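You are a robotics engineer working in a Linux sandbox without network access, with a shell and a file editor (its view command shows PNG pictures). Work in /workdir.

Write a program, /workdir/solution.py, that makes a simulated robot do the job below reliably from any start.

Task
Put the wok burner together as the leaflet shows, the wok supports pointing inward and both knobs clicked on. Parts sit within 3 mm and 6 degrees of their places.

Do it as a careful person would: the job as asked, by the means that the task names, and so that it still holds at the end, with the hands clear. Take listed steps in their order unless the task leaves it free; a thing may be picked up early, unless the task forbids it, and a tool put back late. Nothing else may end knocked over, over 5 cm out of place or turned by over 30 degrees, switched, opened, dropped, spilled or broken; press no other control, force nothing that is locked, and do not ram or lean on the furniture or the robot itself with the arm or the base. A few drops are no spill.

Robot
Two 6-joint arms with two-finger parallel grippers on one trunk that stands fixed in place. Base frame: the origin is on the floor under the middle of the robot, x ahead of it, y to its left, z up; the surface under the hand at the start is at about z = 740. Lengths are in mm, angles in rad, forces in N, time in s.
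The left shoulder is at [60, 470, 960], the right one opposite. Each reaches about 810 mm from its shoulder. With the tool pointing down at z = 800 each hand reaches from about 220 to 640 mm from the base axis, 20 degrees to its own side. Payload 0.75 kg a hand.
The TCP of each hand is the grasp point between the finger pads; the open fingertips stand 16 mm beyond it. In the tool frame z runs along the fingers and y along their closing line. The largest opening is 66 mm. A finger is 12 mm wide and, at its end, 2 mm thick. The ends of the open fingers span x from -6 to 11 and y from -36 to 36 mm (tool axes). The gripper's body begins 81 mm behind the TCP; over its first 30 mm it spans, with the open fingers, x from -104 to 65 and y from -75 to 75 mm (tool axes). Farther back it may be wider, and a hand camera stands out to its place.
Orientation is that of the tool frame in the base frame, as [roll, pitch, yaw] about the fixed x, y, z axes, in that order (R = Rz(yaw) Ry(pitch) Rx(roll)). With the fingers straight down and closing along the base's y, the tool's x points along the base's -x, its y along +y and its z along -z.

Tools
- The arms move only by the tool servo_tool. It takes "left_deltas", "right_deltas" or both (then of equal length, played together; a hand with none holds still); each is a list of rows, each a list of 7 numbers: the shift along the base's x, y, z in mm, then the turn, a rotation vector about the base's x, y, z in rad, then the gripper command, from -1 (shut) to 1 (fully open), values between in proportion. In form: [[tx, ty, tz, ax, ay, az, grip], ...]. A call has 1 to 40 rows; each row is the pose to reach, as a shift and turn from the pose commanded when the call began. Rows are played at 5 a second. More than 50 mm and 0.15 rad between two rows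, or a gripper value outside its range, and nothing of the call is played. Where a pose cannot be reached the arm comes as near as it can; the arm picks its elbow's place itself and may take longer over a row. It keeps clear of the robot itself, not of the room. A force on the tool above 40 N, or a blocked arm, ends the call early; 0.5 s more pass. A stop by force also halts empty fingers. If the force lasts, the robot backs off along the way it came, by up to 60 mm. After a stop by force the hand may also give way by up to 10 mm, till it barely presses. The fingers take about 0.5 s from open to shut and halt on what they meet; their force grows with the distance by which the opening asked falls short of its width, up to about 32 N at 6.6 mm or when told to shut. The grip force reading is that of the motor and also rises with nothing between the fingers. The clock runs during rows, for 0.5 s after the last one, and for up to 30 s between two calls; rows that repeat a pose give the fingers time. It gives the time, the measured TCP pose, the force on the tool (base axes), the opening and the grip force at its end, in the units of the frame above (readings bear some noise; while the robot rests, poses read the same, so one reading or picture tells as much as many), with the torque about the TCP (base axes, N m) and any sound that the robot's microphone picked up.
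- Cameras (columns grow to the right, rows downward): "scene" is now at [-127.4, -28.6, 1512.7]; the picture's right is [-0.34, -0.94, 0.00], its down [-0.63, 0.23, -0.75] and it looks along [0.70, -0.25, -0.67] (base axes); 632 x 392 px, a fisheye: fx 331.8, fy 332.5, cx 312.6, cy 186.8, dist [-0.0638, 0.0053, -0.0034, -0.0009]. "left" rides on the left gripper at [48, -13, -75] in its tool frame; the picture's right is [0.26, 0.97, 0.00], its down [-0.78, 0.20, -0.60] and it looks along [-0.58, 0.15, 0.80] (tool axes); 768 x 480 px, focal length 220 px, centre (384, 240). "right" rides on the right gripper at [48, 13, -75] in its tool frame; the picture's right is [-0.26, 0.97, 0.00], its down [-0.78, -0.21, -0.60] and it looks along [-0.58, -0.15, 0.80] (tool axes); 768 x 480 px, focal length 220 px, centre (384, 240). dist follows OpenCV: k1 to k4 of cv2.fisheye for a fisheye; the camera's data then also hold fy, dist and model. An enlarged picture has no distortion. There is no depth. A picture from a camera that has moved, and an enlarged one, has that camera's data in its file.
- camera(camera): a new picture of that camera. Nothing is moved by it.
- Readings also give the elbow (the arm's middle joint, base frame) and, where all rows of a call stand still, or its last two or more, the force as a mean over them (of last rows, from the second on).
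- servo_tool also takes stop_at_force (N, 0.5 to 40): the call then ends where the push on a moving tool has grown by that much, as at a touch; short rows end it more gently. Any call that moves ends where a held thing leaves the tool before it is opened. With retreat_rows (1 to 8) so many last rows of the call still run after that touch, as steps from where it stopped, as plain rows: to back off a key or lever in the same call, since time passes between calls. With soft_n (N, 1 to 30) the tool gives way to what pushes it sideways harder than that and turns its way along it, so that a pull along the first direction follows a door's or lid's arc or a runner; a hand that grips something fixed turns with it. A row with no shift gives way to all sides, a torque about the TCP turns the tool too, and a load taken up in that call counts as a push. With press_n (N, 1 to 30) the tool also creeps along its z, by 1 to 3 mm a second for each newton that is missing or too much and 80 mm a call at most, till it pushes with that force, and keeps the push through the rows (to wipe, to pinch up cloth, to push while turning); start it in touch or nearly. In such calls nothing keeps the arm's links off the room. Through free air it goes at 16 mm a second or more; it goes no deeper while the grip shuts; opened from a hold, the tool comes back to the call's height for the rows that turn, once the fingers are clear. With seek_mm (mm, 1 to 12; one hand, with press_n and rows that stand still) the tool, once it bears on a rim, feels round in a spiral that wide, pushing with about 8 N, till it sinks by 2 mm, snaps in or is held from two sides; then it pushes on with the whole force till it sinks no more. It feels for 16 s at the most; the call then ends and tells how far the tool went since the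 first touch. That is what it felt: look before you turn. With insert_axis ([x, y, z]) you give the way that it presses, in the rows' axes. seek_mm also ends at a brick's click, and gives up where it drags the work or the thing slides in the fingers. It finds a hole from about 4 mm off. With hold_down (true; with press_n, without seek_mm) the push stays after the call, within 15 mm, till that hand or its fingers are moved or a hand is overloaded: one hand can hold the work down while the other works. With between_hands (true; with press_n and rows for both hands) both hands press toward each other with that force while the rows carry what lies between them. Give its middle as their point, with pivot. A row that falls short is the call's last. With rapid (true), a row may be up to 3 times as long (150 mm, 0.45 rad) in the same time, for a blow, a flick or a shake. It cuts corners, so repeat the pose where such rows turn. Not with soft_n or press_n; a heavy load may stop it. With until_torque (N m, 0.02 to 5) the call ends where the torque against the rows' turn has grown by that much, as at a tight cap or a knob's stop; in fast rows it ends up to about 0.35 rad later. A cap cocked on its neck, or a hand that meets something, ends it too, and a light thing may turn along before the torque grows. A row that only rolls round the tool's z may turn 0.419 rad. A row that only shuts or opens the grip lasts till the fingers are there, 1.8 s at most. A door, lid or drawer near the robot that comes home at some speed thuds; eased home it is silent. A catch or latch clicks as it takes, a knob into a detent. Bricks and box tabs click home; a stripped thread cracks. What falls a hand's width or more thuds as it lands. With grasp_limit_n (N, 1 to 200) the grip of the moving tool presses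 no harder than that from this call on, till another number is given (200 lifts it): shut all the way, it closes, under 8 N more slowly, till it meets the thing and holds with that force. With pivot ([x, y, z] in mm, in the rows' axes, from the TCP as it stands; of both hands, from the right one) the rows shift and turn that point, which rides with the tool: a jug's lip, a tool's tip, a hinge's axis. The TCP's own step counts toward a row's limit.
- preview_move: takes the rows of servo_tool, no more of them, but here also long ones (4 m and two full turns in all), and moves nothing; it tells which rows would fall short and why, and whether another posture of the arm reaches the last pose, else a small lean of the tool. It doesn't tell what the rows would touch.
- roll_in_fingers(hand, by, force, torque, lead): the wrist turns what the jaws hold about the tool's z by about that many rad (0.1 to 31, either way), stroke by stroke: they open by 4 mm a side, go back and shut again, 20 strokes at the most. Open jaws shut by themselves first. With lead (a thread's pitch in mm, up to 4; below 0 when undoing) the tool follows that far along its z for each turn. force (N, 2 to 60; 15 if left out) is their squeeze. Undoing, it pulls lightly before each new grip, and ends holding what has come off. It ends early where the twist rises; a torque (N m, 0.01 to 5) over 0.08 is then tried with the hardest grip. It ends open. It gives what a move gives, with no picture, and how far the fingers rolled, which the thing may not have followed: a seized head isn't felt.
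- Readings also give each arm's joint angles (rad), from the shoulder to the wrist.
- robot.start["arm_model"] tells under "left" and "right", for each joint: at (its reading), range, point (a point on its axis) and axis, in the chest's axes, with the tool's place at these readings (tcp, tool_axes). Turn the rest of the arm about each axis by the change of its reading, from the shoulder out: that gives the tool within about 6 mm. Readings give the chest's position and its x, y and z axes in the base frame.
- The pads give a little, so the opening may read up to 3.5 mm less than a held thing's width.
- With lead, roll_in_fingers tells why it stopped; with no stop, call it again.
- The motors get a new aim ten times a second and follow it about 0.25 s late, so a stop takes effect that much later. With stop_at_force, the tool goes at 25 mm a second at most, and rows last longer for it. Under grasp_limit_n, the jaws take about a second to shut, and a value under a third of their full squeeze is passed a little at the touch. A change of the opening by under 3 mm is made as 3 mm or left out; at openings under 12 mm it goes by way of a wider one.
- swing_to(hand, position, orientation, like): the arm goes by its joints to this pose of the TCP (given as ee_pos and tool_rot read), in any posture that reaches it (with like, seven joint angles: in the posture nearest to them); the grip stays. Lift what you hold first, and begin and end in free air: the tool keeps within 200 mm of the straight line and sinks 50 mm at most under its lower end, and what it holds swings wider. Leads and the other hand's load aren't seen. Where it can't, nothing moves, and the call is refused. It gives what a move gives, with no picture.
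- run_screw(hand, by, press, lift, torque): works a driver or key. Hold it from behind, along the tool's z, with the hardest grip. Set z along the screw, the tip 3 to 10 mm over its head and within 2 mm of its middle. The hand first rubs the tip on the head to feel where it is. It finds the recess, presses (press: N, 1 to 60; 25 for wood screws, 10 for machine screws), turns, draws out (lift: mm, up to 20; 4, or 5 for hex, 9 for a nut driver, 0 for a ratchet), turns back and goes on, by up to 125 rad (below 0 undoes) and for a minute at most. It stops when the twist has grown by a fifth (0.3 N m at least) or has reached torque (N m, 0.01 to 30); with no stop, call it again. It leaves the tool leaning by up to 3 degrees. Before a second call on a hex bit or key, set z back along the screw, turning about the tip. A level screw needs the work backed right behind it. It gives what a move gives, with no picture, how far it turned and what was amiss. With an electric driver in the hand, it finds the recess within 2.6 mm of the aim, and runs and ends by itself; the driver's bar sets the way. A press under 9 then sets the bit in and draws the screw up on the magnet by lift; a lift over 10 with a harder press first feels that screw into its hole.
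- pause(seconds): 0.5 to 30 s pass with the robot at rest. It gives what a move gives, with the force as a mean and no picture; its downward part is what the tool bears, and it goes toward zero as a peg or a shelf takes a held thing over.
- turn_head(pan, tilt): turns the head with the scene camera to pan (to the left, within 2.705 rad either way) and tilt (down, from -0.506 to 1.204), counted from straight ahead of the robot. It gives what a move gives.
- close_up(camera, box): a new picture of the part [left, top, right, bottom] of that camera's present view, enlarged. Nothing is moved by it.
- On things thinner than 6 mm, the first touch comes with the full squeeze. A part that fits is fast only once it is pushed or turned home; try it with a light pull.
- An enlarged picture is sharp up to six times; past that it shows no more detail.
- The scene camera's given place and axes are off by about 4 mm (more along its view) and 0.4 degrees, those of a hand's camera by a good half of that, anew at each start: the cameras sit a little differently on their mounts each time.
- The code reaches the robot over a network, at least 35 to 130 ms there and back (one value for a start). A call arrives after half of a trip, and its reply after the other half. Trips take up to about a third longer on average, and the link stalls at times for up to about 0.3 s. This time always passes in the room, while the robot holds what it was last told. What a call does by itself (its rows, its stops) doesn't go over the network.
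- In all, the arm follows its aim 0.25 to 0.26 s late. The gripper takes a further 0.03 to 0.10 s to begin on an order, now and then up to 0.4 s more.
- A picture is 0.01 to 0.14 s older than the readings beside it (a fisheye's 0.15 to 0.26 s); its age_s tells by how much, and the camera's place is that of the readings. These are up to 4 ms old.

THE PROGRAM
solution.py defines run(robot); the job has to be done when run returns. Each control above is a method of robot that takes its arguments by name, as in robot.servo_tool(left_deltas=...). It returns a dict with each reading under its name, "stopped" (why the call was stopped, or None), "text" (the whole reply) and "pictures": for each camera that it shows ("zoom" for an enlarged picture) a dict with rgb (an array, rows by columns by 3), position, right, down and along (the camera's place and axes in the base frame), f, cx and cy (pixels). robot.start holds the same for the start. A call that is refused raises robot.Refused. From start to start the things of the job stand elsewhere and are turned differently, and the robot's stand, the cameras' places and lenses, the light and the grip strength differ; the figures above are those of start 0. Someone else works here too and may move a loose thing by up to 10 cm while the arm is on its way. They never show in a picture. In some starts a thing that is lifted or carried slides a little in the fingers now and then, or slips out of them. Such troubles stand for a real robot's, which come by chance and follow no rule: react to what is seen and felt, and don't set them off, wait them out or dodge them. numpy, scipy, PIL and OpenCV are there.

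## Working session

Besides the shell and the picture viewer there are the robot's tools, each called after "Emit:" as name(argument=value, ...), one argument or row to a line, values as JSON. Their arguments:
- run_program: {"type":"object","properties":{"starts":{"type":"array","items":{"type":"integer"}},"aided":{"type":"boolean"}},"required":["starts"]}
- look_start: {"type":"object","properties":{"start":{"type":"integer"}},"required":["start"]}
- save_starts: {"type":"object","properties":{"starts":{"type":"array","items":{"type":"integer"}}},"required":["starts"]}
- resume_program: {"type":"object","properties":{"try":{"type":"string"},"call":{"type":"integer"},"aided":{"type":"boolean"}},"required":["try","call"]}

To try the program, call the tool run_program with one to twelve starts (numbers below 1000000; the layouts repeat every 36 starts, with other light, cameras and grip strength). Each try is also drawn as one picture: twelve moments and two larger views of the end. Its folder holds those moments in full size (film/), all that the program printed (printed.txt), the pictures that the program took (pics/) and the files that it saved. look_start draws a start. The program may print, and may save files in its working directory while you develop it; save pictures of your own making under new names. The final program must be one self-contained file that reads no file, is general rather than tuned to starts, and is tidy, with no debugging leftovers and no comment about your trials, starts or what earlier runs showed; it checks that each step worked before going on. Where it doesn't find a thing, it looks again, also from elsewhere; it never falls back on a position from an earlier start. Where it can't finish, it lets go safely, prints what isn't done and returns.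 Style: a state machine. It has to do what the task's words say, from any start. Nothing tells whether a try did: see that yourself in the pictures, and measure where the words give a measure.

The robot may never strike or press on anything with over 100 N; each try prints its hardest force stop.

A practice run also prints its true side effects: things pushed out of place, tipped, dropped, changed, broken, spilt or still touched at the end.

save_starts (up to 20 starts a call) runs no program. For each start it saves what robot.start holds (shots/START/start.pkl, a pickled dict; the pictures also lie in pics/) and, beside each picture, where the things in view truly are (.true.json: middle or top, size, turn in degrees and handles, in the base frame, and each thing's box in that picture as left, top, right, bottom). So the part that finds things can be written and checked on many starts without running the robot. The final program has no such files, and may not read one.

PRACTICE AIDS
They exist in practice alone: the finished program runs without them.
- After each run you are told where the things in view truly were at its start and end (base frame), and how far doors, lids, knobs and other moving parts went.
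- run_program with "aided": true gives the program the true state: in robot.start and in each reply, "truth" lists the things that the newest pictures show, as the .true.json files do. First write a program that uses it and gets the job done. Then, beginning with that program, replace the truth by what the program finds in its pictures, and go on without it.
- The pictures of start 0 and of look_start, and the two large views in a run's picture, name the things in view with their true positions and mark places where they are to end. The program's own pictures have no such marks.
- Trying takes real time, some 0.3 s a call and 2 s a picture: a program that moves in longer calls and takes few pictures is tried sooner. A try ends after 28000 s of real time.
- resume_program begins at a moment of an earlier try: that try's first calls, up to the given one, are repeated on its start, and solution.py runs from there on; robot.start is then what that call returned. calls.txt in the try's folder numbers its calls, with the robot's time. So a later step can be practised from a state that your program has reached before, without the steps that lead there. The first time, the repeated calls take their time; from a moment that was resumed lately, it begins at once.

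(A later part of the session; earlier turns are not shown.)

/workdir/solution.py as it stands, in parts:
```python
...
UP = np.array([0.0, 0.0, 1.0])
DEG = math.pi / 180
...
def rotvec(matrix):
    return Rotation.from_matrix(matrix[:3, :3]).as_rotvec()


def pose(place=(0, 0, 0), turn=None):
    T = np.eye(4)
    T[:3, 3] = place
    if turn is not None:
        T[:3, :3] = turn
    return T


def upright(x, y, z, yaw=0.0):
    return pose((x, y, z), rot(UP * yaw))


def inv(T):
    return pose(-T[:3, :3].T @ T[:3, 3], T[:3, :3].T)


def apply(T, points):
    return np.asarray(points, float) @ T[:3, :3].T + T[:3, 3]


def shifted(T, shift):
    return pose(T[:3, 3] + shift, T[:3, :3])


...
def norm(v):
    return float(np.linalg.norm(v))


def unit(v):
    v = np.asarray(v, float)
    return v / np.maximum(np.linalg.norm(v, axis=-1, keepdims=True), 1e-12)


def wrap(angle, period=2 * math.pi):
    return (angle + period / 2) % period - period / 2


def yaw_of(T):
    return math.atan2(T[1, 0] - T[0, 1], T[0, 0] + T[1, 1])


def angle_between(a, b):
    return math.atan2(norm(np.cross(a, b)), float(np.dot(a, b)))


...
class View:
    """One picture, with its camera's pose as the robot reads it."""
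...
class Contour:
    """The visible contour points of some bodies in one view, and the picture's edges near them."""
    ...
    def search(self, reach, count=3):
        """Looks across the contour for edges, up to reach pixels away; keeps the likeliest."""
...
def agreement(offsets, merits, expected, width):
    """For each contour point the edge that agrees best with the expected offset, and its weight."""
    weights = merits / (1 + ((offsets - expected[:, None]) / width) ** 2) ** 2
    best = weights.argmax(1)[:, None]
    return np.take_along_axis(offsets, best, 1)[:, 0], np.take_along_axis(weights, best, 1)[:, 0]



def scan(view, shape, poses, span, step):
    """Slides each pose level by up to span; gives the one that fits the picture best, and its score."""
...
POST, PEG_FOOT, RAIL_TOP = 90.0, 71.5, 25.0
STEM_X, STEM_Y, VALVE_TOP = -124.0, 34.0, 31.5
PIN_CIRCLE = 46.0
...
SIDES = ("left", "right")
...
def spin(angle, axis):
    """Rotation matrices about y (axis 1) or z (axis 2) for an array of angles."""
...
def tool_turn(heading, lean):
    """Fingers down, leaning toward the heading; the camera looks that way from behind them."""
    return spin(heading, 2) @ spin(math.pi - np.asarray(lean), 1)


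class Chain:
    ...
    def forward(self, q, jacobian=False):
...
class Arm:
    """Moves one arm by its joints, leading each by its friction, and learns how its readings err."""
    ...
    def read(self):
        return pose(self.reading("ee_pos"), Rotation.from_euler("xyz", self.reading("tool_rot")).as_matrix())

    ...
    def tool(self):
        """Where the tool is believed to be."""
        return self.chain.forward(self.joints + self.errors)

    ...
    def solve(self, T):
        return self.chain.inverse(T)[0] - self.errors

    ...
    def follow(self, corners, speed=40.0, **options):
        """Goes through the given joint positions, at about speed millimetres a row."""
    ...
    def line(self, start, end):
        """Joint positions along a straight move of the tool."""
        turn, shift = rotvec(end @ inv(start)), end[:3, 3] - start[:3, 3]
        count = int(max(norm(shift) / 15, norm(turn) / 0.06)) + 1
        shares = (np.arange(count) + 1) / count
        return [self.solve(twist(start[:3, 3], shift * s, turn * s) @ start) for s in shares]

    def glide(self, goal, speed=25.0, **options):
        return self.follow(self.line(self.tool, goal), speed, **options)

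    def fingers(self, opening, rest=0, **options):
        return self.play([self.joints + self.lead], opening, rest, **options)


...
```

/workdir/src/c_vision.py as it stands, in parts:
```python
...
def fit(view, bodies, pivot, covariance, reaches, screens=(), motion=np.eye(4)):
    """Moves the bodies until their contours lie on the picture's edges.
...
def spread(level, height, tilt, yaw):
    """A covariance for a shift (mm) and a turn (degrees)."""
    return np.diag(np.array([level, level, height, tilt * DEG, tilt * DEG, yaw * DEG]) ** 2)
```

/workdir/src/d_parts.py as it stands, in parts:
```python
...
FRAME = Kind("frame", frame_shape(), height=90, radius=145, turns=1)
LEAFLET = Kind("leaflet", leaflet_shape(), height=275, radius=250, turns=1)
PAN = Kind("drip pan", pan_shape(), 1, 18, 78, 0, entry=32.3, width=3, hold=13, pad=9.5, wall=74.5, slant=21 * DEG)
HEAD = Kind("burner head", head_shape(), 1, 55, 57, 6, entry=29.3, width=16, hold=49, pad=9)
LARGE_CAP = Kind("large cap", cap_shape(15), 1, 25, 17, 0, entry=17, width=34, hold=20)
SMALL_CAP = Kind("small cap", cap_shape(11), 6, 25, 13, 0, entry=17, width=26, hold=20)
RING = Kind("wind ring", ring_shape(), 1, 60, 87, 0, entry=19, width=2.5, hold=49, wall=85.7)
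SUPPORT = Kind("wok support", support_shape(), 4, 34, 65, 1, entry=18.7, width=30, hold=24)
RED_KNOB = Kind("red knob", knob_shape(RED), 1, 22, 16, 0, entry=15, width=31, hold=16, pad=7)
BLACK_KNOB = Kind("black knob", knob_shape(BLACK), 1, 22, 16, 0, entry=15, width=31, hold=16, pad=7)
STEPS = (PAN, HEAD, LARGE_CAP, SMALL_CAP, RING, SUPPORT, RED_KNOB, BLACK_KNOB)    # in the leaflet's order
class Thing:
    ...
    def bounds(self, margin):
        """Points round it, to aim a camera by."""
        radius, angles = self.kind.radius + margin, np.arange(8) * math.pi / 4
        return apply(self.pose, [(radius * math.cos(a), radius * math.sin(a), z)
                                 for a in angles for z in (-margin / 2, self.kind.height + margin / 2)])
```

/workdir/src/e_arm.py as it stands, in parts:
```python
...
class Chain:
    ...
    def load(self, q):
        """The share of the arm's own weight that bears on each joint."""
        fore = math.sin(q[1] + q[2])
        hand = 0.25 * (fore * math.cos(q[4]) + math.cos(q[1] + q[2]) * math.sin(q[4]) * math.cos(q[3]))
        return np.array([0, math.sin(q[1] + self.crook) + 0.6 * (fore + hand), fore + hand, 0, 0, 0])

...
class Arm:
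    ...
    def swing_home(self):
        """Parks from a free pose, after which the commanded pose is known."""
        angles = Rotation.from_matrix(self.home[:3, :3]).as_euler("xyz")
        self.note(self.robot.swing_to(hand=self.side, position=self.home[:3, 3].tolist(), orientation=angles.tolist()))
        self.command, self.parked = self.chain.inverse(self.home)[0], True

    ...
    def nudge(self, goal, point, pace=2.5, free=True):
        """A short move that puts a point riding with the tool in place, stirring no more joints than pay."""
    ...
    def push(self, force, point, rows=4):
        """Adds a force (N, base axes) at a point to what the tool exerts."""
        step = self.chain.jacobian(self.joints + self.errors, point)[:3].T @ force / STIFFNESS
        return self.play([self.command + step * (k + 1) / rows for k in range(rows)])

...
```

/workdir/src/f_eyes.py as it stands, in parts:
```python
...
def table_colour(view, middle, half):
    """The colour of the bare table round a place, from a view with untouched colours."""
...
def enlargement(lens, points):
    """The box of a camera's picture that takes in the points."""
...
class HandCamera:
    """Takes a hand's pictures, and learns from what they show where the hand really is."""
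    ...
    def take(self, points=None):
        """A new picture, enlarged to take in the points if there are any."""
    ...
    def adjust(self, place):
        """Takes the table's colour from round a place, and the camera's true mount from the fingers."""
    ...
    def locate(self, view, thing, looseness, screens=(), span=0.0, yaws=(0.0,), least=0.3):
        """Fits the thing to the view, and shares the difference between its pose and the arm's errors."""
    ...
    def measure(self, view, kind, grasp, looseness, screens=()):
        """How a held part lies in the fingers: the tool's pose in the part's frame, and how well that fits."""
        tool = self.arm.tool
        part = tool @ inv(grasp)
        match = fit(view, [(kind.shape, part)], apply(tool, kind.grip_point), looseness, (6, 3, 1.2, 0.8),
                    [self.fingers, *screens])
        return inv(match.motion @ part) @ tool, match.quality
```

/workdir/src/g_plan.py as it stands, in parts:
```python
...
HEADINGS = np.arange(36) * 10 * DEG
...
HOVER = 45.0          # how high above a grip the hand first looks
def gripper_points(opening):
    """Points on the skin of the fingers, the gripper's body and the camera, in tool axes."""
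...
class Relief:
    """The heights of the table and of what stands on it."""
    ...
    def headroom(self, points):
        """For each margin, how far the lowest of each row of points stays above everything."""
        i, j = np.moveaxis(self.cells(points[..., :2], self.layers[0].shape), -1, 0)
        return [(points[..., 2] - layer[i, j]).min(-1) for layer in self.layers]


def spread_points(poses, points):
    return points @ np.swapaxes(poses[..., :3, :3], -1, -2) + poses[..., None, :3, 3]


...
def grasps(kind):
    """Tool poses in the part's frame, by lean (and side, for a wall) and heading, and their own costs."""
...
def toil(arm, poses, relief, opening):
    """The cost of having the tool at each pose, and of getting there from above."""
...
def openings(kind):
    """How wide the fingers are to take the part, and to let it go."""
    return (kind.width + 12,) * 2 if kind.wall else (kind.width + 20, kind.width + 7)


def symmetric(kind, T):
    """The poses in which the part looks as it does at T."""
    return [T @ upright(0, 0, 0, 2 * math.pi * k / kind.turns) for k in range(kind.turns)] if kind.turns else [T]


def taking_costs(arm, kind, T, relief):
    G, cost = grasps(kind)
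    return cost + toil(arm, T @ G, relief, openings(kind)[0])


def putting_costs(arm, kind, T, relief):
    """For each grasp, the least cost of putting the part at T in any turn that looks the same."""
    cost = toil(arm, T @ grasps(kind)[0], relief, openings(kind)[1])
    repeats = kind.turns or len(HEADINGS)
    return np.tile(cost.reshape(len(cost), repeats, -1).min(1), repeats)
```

```bash
cd /workdir && cat >> src/g_plan.py <<'EOF'


@dataclasses.dataclass
class Plan:
    cost: float
    arm: Arm
    part: Thing
    grasp: np.ndarray             # the tool's pose in the part's frame
    seat: int = None              # where the part goes: onto this seat, or else
    spot: np.ndarray = None       # to this pose on the table, to be taken anew


def cheapest(kind, costs):
    index = np.unravel_index(costs.argmin(), costs.shape)
    return float(costs[index]), grasps(kind)[0][index]


def direct_plans(arms, part, seats, relief):
    kind, plans = part.kind, []
    for arm in arms:
        taking = taking_costs(arm, kind, part.pose, relief)
        for number, seat in seats.items():
            cost, grasp = cheapest(kind, taking + putting_costs(arm, kind, seat, relief))
            plans.append(Plan(cost, arm, part, grasp, number))
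    return plans


def free_spots(kind, frame, relief):
    """Places on the table beside the frame with room for the part, the nearest to the robot's middle first."""
    radius = kind.radius + 25
    disc = [(r * math.cos(a), r * math.sin(a), 0.5) for r in np.arange(0, radius, 8) for a in np.arange(0, 6.28, 8 / radius)]
    spots = np.array([frame.pose @ pose((x, y, 0)) for x in range(-140, 141, 35) for y in range(-420, 421, 35)])
    spots = spots[relief.headroom(spread_points(spots, np.array(disc)))[2] > 0]
    return sorted(spots, key=lambda T: math.hypot(T[0, 3] - 250, T[1, 3]))


def relay_plan(arms, part, seats, frame, relief):
    """The best way to set the part down where, and so turned that, a hand can then bring it to a seat."""
    kind, (G, own) = part.kind, grasps(part.kind)
    taking = [taking_costs(arm, kind, part.pose, relief) for arm in arms]
    seating = [own + np.min([putting_costs(arm, kind, S, relief) for S in seats.values()], 0) for arm in arms]
    best = Plan(np.inf, arms[0], part, G[0, 0])
    spots = free_spots(kind, frame, relief)
    for spot in spots[:24] + spots[24::4]:
        there = [toil(arm, spot @ G, relief, openings(kind)[0]) for arm in arms]
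        for k, yaw in enumerate(HEADINGS):
            turned = [np.roll(cost, -k, axis=1) for cost in there]
            onward = min((a + b).min() for a, b in zip(turned, seating))
            for arm, a, b in zip(arms, taking, turned):
                cost, grasp = cheapest(kind, a + (b if kind.turns else b.min(1, keepdims=True)))
                if cost + onward < best.cost:
                    best = Plan(cost + onward, arm, part, grasp, spot=spot @ upright(0, 0, 0, yaw))
    return best


def easiest_turn(arm, kind, T, grasp, relief, opening):
    """Of the part's poses that look like T, the one that suits the hand best, and its cost."""
    options = np.array([T @ upright(0, 0, 0, yaw) for yaw in kind.yaws(2 * math.pi / (kind.turns or 72))])
    costs = toil(arm, options @ grasp, relief, opening)
    return options[costs.argmin()], float(costs.min())


def route(arm, goal, relief, points):
    """Joint positions that lead up, across and down to the goal, with the points (tool axes) kept clear."""
    start, best = arm.tool, None
    for height in max(start[2, 3], goal[2, 3]) + np.array([0, 20, 40, 65, 90, 130]):
        above, over = (shifted(T, UP * (height - T[2, 3])) for T in (start, goal))
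        a, b = arm.solve(above), arm.solve(over)
        for tucked in (0.0, 0.25, 0.5):
            via = (a + b) / 2 + tucked * np.array([0, -1, 1, 0, 0, 0])
            shares = np.linspace(0, 1, int(np.abs(b - a).max() / 0.03) + 3)[:, None]
            path = np.vstack([a + (via - a) * shares, via + (b - via) * shares])
            poses = np.array([arm.chain.forward(q + arm.errors) for q in path])
            room = relief.headroom(spread_points(poses, points))[2].min()
            if best is None or room > best[0] + 3:
                best = room, arm.line(start, above) + [via, b] + arm.line(over, goal)
            if room > 14:
                return best[1]
    return best[1]
EOF
sed -i 's/^def symmetric(kind, T):/@@DEL/' src/g_plan.py && python3 - <<'EOF'
import re
s=open('/workdir/src/g_plan.py').read()
s=re.sub(r'@@DEL\n.*?\n\n\n','',s,flags=re.S,count=1)
open('/workdir/src/g_plan.py','w').write(s)
EOF
cat > src/i_task.py <<'EOF'


# ---------------------------------------------------------------- the job

def seats_of(kind, frame, head):
    """Where the parts of a kind belong, in order of their numbers."""
    if kind is LARGE_CAP:
        return [head @ pose(UP * 38)]
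    if kind is SMALL_CAP:
        return [head @ upright(0, 0, 38, k * math.pi / 3) @ pose((PIN_CIRCLE, 0, 0)) for k in range(6)]
    if kind is SUPPORT:
        return [frame @ upright(0, 0, PEG_FOOT, k * math.pi / 2) @ upright(POST, POST, 0, math.pi / 4) for k in range(4)]
    return [frame @ {PAN: upright(0, 0, RAIL_TOP), RING: upright(0, 0, RAIL_TOP),
                     HEAD: upright(0, 0, RAIL_TOP + 3, math.pi / 2),
                     RED_KNOB: upright(STEM_X, STEM_Y, VALVE_TOP), BLACK_KNOB: upright(STEM_X, -STEM_Y, VALVE_TOP)}[kind]]


def misfit(kind, seat, T):
    """How a part at T misses its seat: aside (mm), above (mm), by tilt and by turn (rad)."""
    D = inv(seat) @ T
    turn = wrap(yaw_of(D), 2 * math.pi / kind.turns) if kind.turns else 0.0
    return norm(D[:2, 3]), D[2, 3], angle_between(D[:3, 2], UP), abs(turn)


def aligned(kind, seat, T):
    """The seat, turned as nearly like T as the part's symmetry allows."""
    yaw = yaw_of(inv(seat) @ T)
    return seat @ upright(0, 0, 0, yaw - (wrap(yaw, 2 * math.pi / kind.turns) if kind.turns else 0.0))


class Builder:
    """The state machine: each state is a method that returns the next one."""

    def __init__(self, robot):
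        self.robot = robot
        self.arms = [Arm(robot, side) for side in SIDES]
        self.cameras = {arm: HandCamera(arm) for arm in self.arms}
        self.scene = Scene(robot)
        self.plan = None
        self.grasp = None                 # the tool's pose in the frame of the part that it holds
        self.failures = collections.Counter()

    # ------------------------------------------------------------ shorthands

    @property
    def arm(self):
        return self.plan.arm

    @property
    def camera(self):
        return self.cameras[self.plan.arm]

    @property
    def part(self):
        return self.plan.part

    @property
    def kind(self):
        return self.plan.part.kind

    @property
    def held(self):
        """Where the held part is."""
        return self.arm.tool @ inv(self.grasp)

    def seats(self, kind):
        head = self.scene.seated(HEAD)
        return seats_of(kind, self.scene.frame.pose, head[0].pose if head else None)

    def free_seats(self, kind):
        taken = {part.seat for part in self.scene.seated(kind)}
        return {number: seat for number, seat in enumerate(self.seats(kind)) if number not in taken}

    def relief(self, without=None):
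        return Relief([thing for thing in self.scene.things if thing is not without])

    def screens(self, thing, *others):
        """What may hide part of a thing."""
        return [other.body for other in self.scene.things if other not in (thing, self.scene.leaflet, *others)
                and norm(other.middle - thing.middle) < other.kind.radius + thing.kind.radius + 60]

    # ------------------------------------------------------------ motions

    def travel(self, arm, goal):
        for other in self.arms:
            if other is not arm:
                self.park(other)
        points, carried = gripper_points(max(arm.opening, arm.gap)), None
        if self.grasp is not None and arm is self.arm:
            carried = self.part
            points = np.vstack([points, apply(inv(self.grasp), self.kind.shape.edges[::4, :3])])
        stopped = arm.follow(route(arm, goal, self.relief(carried), points), 36.0 if carried is None else 26.0)
        if stopped: trace("STOPPED in travel", stopped)  # dev
        return stopped

    def park(self, arm):
        if not arm.parked:
            arm.follow(route(arm, arm.home, self.relief(), gripper_points(arm.gap)))
            arm.parked = True

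    # ------------------------------------------------------------ states

    def begin(self):
        for arm in self.arms:
            arm.swing_home()
        self.scene.survey()
        return self.calibrate

    def calibrate(self):
        """Each hand looks at the frame from two sides, to learn how its readings err."""
        frame = self.scene.frame
        for arm, camera in self.cameras.items():
            away = frame.middle - arm.chain.shoulder
            heading, far = math.atan2(away[1], away[0]), norm(away[:2])
            for swerve in (-0.4, 0.4):
                place = arm.chain.shoulder + spin(heading, 2)[:, 0] * min(far - 90, 590)
                self.travel(arm, pose((*place[:2], TABLE + 190), tool_turn(heading + swerve, 15 * DEG)))
                if swerve < 0:
                    camera.adjust(frame.middle)
                view = camera.take()
                quality = camera.locate(view, frame, FIXED, self.screens(frame), 48, np.arange(-9, 10, 3) * DEG)
                quality = camera.locate(view, frame, FIXED, self.screens(frame))
                trace("calibrate", arm.side, quality, arm.errors * 1e3, (camera.mount - camera.given)[:3, 3])  # dev
                show("calibrate", view, [frame.body], [camera.fingers])  # dev
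        return self.choose

    def choose(self):
        """Takes stock, and plans the next step of the leaflet."""
        self.plan = self.grasp = None
        for arm in self.arms:
            self.park(arm)
        self.scene.update()
        kind = next((kind for kind in STEPS if self.free_seats(kind)), None)
        if kind is None:
            return self.finish
        if self.failures[kind] > 2 + kind.count:
            return self.finish
        seats, loose = self.free_seats(kind), self.scene.loose(kind)
        reliefs = {part: self.relief(part) for part in loose}
        plans = [plan for part in loose for plan in direct_plans(self.arms, part, seats, reliefs[part])]
        bests = [min((plan for plan in plans if plan.seat == number), key=lambda plan: plan.cost) for number in seats]
        plan = max(bests, key=lambda plan: plan.cost if plan.cost < EASY else -plan.cost)
        if plan.cost >= EASY:
            for part in loose:
                relay = relay_plan(self.arms, part, seats, self.scene.frame, reliefs[part])
                relay.cost += 2.0
                plan = min(plan, relay, key=lambda plan: plan.cost)
        if not np.isfinite(plan.cost):
            return self.finish
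        self.plan = plan
        trace("==", kind.name, plan.arm.side, plan.part.pose[:2, 3], "seat", plan.seat, "spot", None if plan.spot is None else plan.spot[:2, 3], "lean", math.degrees(angle_between(-plan.grasp[:3, 2], UP)), "cost", plan.cost)  # dev
        return self.approach

    def approach(self):
        """Comes down on the part in two stages, looking at it before each."""
        arm, camera, part, grasp = self.arm, self.camera, self.part, self.plan.grasp
        way_in = self.way_in(part.pose @ grasp)
        arm.opening = openings(part.kind)[0]
        self.travel(arm, shifted(part.pose @ grasp, way_in * HOVER))
        for span, yaws, height in ((20, (-0.12, 0, 0.12), self.kind.height - self.kind.hold + 20 - self.kind.pad), (0, (0,), 0)):
            view = camera.take(part.bounds(span + 8))
            before = part.pose  # dev
            quality = camera.locate(view, part, spread(3 if span else 0.3, 0.2, 0.1, 5 if span else 0.5),
                                    self.screens(part), span, yaws if part.kind.turns else (0,))
            trace("look", quality, (part.pose - before)[:3, 3], (arm.tool - part.pose @ grasp)[:3, 3], arm.errors * 1e3)  # dev
            show("look", view, [part.body], [camera.fingers])  # dev
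            if not quality:
                self.failures[part.kind] += 1
                self.scene.stale = True
                return self.choose
            arm.glide(shifted(part.pose @ grasp, way_in * (height + 2)), 10.0)
        for _ in range(3):
            goal = part.pose @ grasp
            if norm(apply(arm.tool, part.kind.grip_point) - apply(goal, part.kind.grip_point)) < 1.2:
                break
            arm.nudge(goal, apply(arm.tool, part.kind.grip_point))
        trace("at grasp", (inv(goal) @ arm.tool)[:3, 3], np.degrees(rotvec(inv(goal) @ arm.tool)))  # dev
        return self.grip

    def way_in(self, tool):
        """The direction from a grip back along the surface that is gripped."""
        return unit(UP - tool[:3, 1] * tool[2, 1]) if self.kind.slant else UP

    def grip(self):
        arm, part = self.arm, self.part
        stopped = arm.fingers(0, 3)
        trace("gap", arm.gap, stopped)  # dev
        self.grasp = inv(part.pose) @ arm.tool
        self.grasp = self.grasp @ pose((0, apply(inv(self.grasp), apply(self.plan.grasp, part.kind.grip_point))[1], 0))
        stopped = arm.glide(shifted(arm.tool, UP * 30), 10.0)
        if not self.check_hold(self.camera.take(Thing(part.kind, self.held).bounds(8)), spread(2, 2, 5, 5)):
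            return self.drop_out
        return self.carry

    def check_hold(self, view, looseness):
        """Measures anew how the part lies in the fingers; false if it is no longer there."""
        screens = [thing.body for thing in self.scene.things if thing.seat is not None or thing is self.scene.frame]
        grasp, quality = self.camera.measure(view, self.kind, self.grasp, looseness, screens)
        change = self.grasp @ inv(grasp)  # dev
        trace("  hold", quality, "gap", self.arm.gap, change[:3, 3], np.degrees(rotvec(change)))  # dev
        if quality > 0.25:
            self.grasp = grasp
        show("hold", view, [(self.kind.shape, self.held)] + ([t.body for t in self.scene.seated(HEAD)] if self.kind in (SMALL_CAP, LARGE_CAP) else [self.scene.frame.body]), [self.camera.fingers])  # dev
        return quality > 0.25

    def drop_out(self):
        self.failures[self.kind] += 1
        self.arm.fingers(openings(self.kind)[0], 3)
        self.grasp = None
        self.scene.stale = True
        return self.choose

    def carry(self):
        plan, kind = self.plan, self.kind
        target = plan.spot if plan.seat is None else self.seats(kind)[plan.seat]
        if plan.seat is not None or not kind.turns:
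            target, cost = easiest_turn(self.arm, kind, target, self.grasp, self.relief(self.part), openings(kind)[1])
            trace("carry cost", cost)  # dev
        if plan.seat is None:
            plan.spot = target
            self.travel(self.arm, shifted(target, UP * 25) @ self.grasp)
            return self.set_down
        self.travel(self.arm, shifted(target, UP * (kind.entry + 16)) @ self.grasp)
        return self.insert

    def set_down(self):
        arm, spot = self.arm, self.plan.spot
        arm.glide(shifted(spot, UP * 8) @ self.grasp, 8.0)
        arm.nudge(shifted(spot, UP * -2) @ self.grasp, self.held[:3, 3], 2.0, False)
        trace("set down", (inv(spot) @ self.held)[:3, 3])  # dev
        self.part.pose = spot
        self.let_go()
        return self.choose

    def let_go(self):
        arm = self.arm
        arm.fingers(openings(self.kind)[1], 3)
        self.grasp = None
        arm.glide(shifted(arm.tool, self.way_in(arm.tool) * HOVER), 10.0)

    def look_at_assembly(self, view, span=0.0):
        """Brings the arm's errors, and the head's pose if caps go on, up to date."""
        camera, frame = self.camera, self.scene.frame
        held = [] if self.grasp is None else [(self.kind.shape, self.held)]
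        quality = camera.locate(view, frame, FIXED, self.screens(frame, self.part) + held, span)
        if self.kind in (LARGE_CAP, SMALL_CAP):
            head = self.scene.seated(HEAD)[0]
            yaws = np.arange(-28, 29, 4) * DEG if span else (0,)
            trace("  frame", quality)  # dev
            quality = camera.locate(view, head, spread(0.4, 0.2, 0.4, 4), self.screens(head, self.part, frame) + held,
                                    min(span, 3), yaws)
            for cap in self.scene.seated(LARGE_CAP) + self.scene.seated(SMALL_CAP):
                cap.pose = self.seats(cap.kind)[cap.seat]
            trace("  head", (inv(frame.pose) @ head.pose)[:3, 3], np.degrees(rotvec(inv(frame.pose) @ head.pose)))  # dev
        trace("  assembly", quality, self.arm.errors * 1e3)  # dev
        return quality

    def insert(self):
        """Lines the part up over its seat by eye, and lowers it."""
        arm, camera, kind = self.arm, self.camera, self.kind
        view = camera.take()
        self.look_at_assembly(view, 12)
        show("wide", view, [self.scene.frame.body], [camera.fingers])  # dev
        aim = kind.entry + 16
        for attempt in range(12):
            seat = self.seats(kind)[self.plan.seat]
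            view = camera.take(np.vstack([Thing(kind, self.held).bounds(8), Thing(kind, seat).bounds(14)]))
            self.look_at_assembly(view)
            if not self.check_hold(view, spread(1.5, 1.5, 3, 3)):
                return self.drop_out
            seat = aligned(kind, self.seats(kind)[self.plan.seat], self.held)
            aside, height, tilt, turn = misfit(kind, seat, self.held)
            trace("insert", attempt, "aim", aim, (inv(seat) @ self.held)[:3, 3], "tilt", tilt / DEG, "turn", turn / DEG)  # dev
            if height < 1.0 or aim < 0 and attempt > 10:
                break
            if height < kind.entry - 3:
                if aim < 0:
                    break
                aim = -2.0
            elif aim > kind.entry and height < kind.entry + 5 and aside < 0.8 and max(tilt, turn) < 1.5 * DEG:
                aim = kind.entry - 7
            else:
                aim = kind.entry + 2.5
            stopped = arm.nudge(seat @ pose(UP * aim) @ self.grasp, self.held[:3, 3], 2.0, aim > kind.entry)
            if stopped: trace("STOPPED", stopped)  # dev
        if kind in (RED_KNOB, BLACK_KNOB):
            for k in range(4):  # dev
                arm.push(-UP * 7, self.held[:3, 3])  # dev
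                trace("push", (inv(seat) @ self.held)[:3, 3], arm.sounds)  # dev
            arm.push(UP * 25, self.held[:3, 3])  # dev
        return self.release

    def release(self):
        part, camera = self.part, self.camera
        part.pose = self.held
        self.let_go()
        self.look_at_assembly(camera.take())
        view = camera.take(part.bounds(12))
        self.look_at_assembly(view)
        match = fit(view, [part.body], part.middle, spread(1.5, 3, 2, 4), (6, 3, 1.2, 0.8), [camera.fingers] + self.screens(part))
        part.pose, part.seat = match.motion @ part.pose, self.plan.seat
        seat = aligned(part.kind, self.seats(part.kind)[part.seat], part.pose)
        trace("placed", match.quality, (inv(seat) @ part.pose)[:3, 3], np.degrees(rotvec(inv(seat) @ part.pose)), self.arm.sounds)  # dev
        show("placed", view, [part.body], [camera.fingers])  # dev
        return self.choose

    def finish(self):
        for arm in self.arms:
            self.park(arm)
        for kind in STEPS:
            missing = kind.count - len(self.scene.seated(kind))
            if missing:
                print(f"not done: {missing} x {kind.name}")
        return None


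EASY = 4.5
FIXED = spread(0.05, 0.05, 0.02, 0.02)


def run(robot):
    builder = Builder(robot)
    state = builder.begin
    while state:
        state = state()
EOF
cat > devhooks.py <<'EOF'


# ---- dev hooks
import os, time, pickle
np.set_printoptions(precision=1, suppress=True, linewidth=200)
_T0 = time.time(); _N = [0]
def trace(*a):
    with open('trace.txt', 'a') as f:
        print(*[('%.2f' % x if isinstance(x, float) else x) for x in a], file=f)
def show(tag, view, bodies, screens=()):
    im = np.clip(view.image * 170, 0, 255).astype(np.uint8)[:, :, ::-1].copy()
    c = Contour(view, bodies, screens, True).search(4)
    if len(c.points):
        ok = agreement(c.offsets, c.merits, np.zeros(len(c.points)), 1.5)[1]
        for p, r, w in zip(c.pixels, c.rims, ok):
            cv2.circle(im, (int(p[0] * 16), int(p[1] * 16)), 12, ((0, 255, 0) if r else (255, 255, 0)) if w > 0.3 else (255, 0, 255), -1, cv2.LINE_AA, 4)
    os.makedirs('v', exist_ok=True); _N[0] += 1
    cv2.imwrite('v/%03d_%s.jpg' % (_N[0], tag), im, [cv2.IMWRITE_JPEG_QUALITY, 88]); trace('      [pic %d]' % _N[0]) if tag in ('placed',) else None
    with open('trace.txt', 'r+') as f:
        s = f.read(); f.seek(len(s) - 1); f.write(' #%d\n' % _N[0])
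EOF
cat > truthscene.py <<'EOF'


class Scene:
    def __init__(self, robot):
        self.robot = robot; self.parts = []; self.stale = False
    things = property(lambda self: [self.frame, self.leaflet, *self.parts])
    def seated(self, kind): return [p for p in self.parts if p.kind is kind and p.seat is not None]
    def loose(self, kind): return [p for p in self.parts if p.kind is kind and p.seat is None]
    def survey(self):
        r = self.robot.turn_head(pan=-0.1, tilt=0.88); r = self.robot.camera(camera='scene'); v = View(r['pictures']['scene'], (1, 1, 1))
        v = View(r['pictures']['scene'], table_colour(v, (450, -70), 250))
        for y in (-480, -200, 80, 360):
            self.robot.close_up(camera='scene', box=enlargement(v, [(x, y + d, z) for x in (190, 820) for d in (-250, 250) for z in (740, 800)]))
        T = max((scan(v, FRAME.shape, [upright(x, y, 740)], 36, 6) for x in (406, 456, 506) for y in (-145, -95, -45, 5, 55)), key=lambda t: t[1])[0]
        self.frame = Thing(FRAME, upright(round((T[0, 3] - 6.5) / 50) * 50 + 6.5, round((T[1, 3] - 5) / 50) * 50 + 5, 740)); self.leaflet = Thing(LEAFLET, self.frame.pose @ pose((260, 0, 0)))
        self.stale = True; self.update(self.robot.start['truth'] + r['truth'])
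    def update(self, truth=None):
        if not self.stale: return
        self.stale = False; truth = truth or self.robot.camera(camera='scene')['truth']
        NAMES = {'enamel drip pan': PAN, 'burner head': HEAD, 'small flame cap': SMALL_CAP, 'large flame cap': LARGE_CAP, 'wind ring': RING, 'wok support': SUPPORT, 'red valve knob': RED_KNOB, 'black valve knob': BLACK_KNOB}
        for t in truth:
            k = NAMES.get(t['name'])
            if k is None or t['foot_top_z'][0] > 745: continue
            T = upright(t['centre'][0], t['centre'][1], 740, math.radians(t['yaw'])) @ pose((24.5 * (k is SUPPORT), 0, 0))
            near = [p for p in self.loose(k) if norm(p.pose[:2, 3] - T[:2, 3]) < 10]
            if near: near[0].seen = True
            else: self.parts.append(Thing(k, T)); self.parts[-1].seen = True
        for k in STEPS:
            if len(self.loose(k)) + len(self.seated(k)) > k.count: self.parts = [p for p in self.parts if p.kind is not k or p.seat is not None or p.seen]
        for p in self.parts: p.seen = False
EOF
cat > build.sh <<'EOF'
#!/bin/bash
# build.sh dev [extra files] | final
cd /workdir
if [ "$1" = final ]; then cat src/[a-y]_*.py | grep -v '# dev$' > solution.py
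else shift; cat src/[a-y]_*.py devhooks.py "$@" > solution.py; fi
python3 -m py_compile solution.py && wc -l solution.py
EOF
chmod +x build.sh; ./build.sh dev truthscene.py; python3 -c "
import pickle;s=pickle.load(open('/workdir/shots/0/start.pkl','rb')); print([k for k in s])"
```

```text
1461 solution.py
['stopped', 'text', 't', 'left_ee_pos', 'left_tool_rot', 'left_force', 'left_torque', 'left_finger_gap', 'left_finger_force', 'left_joint angles', 'left_elbow', 'right_ee_pos', 'right_tool_rot', 'right_force', 'right_torque', 'right_finger_gap', 'right_finger_force', 'right_joint angles', 'right_elbow', 'chest position', 'chest axes', 'head pan, tilt', 'pictures', 'arm_model']
```

```bash
cd /workdir; ls; ls src runs; wc -l src/*.py solution.py
```

```text
__pycache__
an1.py
an2.py
an3.py
an4.py
an5.py
an6.py
an7.py
armerr.pkl
build.sh
dev.py
devhooks.py
exp.py
exp_photo.py
fing.py
fing2.py
fitlib.py
frame0.py
frame1.py
frame2.py
head.txt
lib0.py
mont.py
obs6.pkl
parts1.py
pics
runs
shots
solution.py
src
start0
t1.py
t2.py
t2a.txt
t2b.txt
t3.txt
t4.py
t5.py
truthscene.py
v
runs:
002_start0
003_start0
004_start10
004_start2
004_start8
005_start0
006_start0
006_start16
006_start9
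007_start0
007_start16
007_start9
008_start0

src:
a_geom.py
b_shape.py
c_vision.py
d_parts.py
e_arm.py
f_eyes.py
g_plan.py
i_task.py
    84 src/a_geom.py
   119 src/b_shape.py
   230 src/c_vision.py
   141 src/d_parts.py
   232 src/e_arm.py
   100 src/f_eyes.py
   180 src/g_plan.py
   325 src/i_task.py
  1461 solution.py
  2872 total
```

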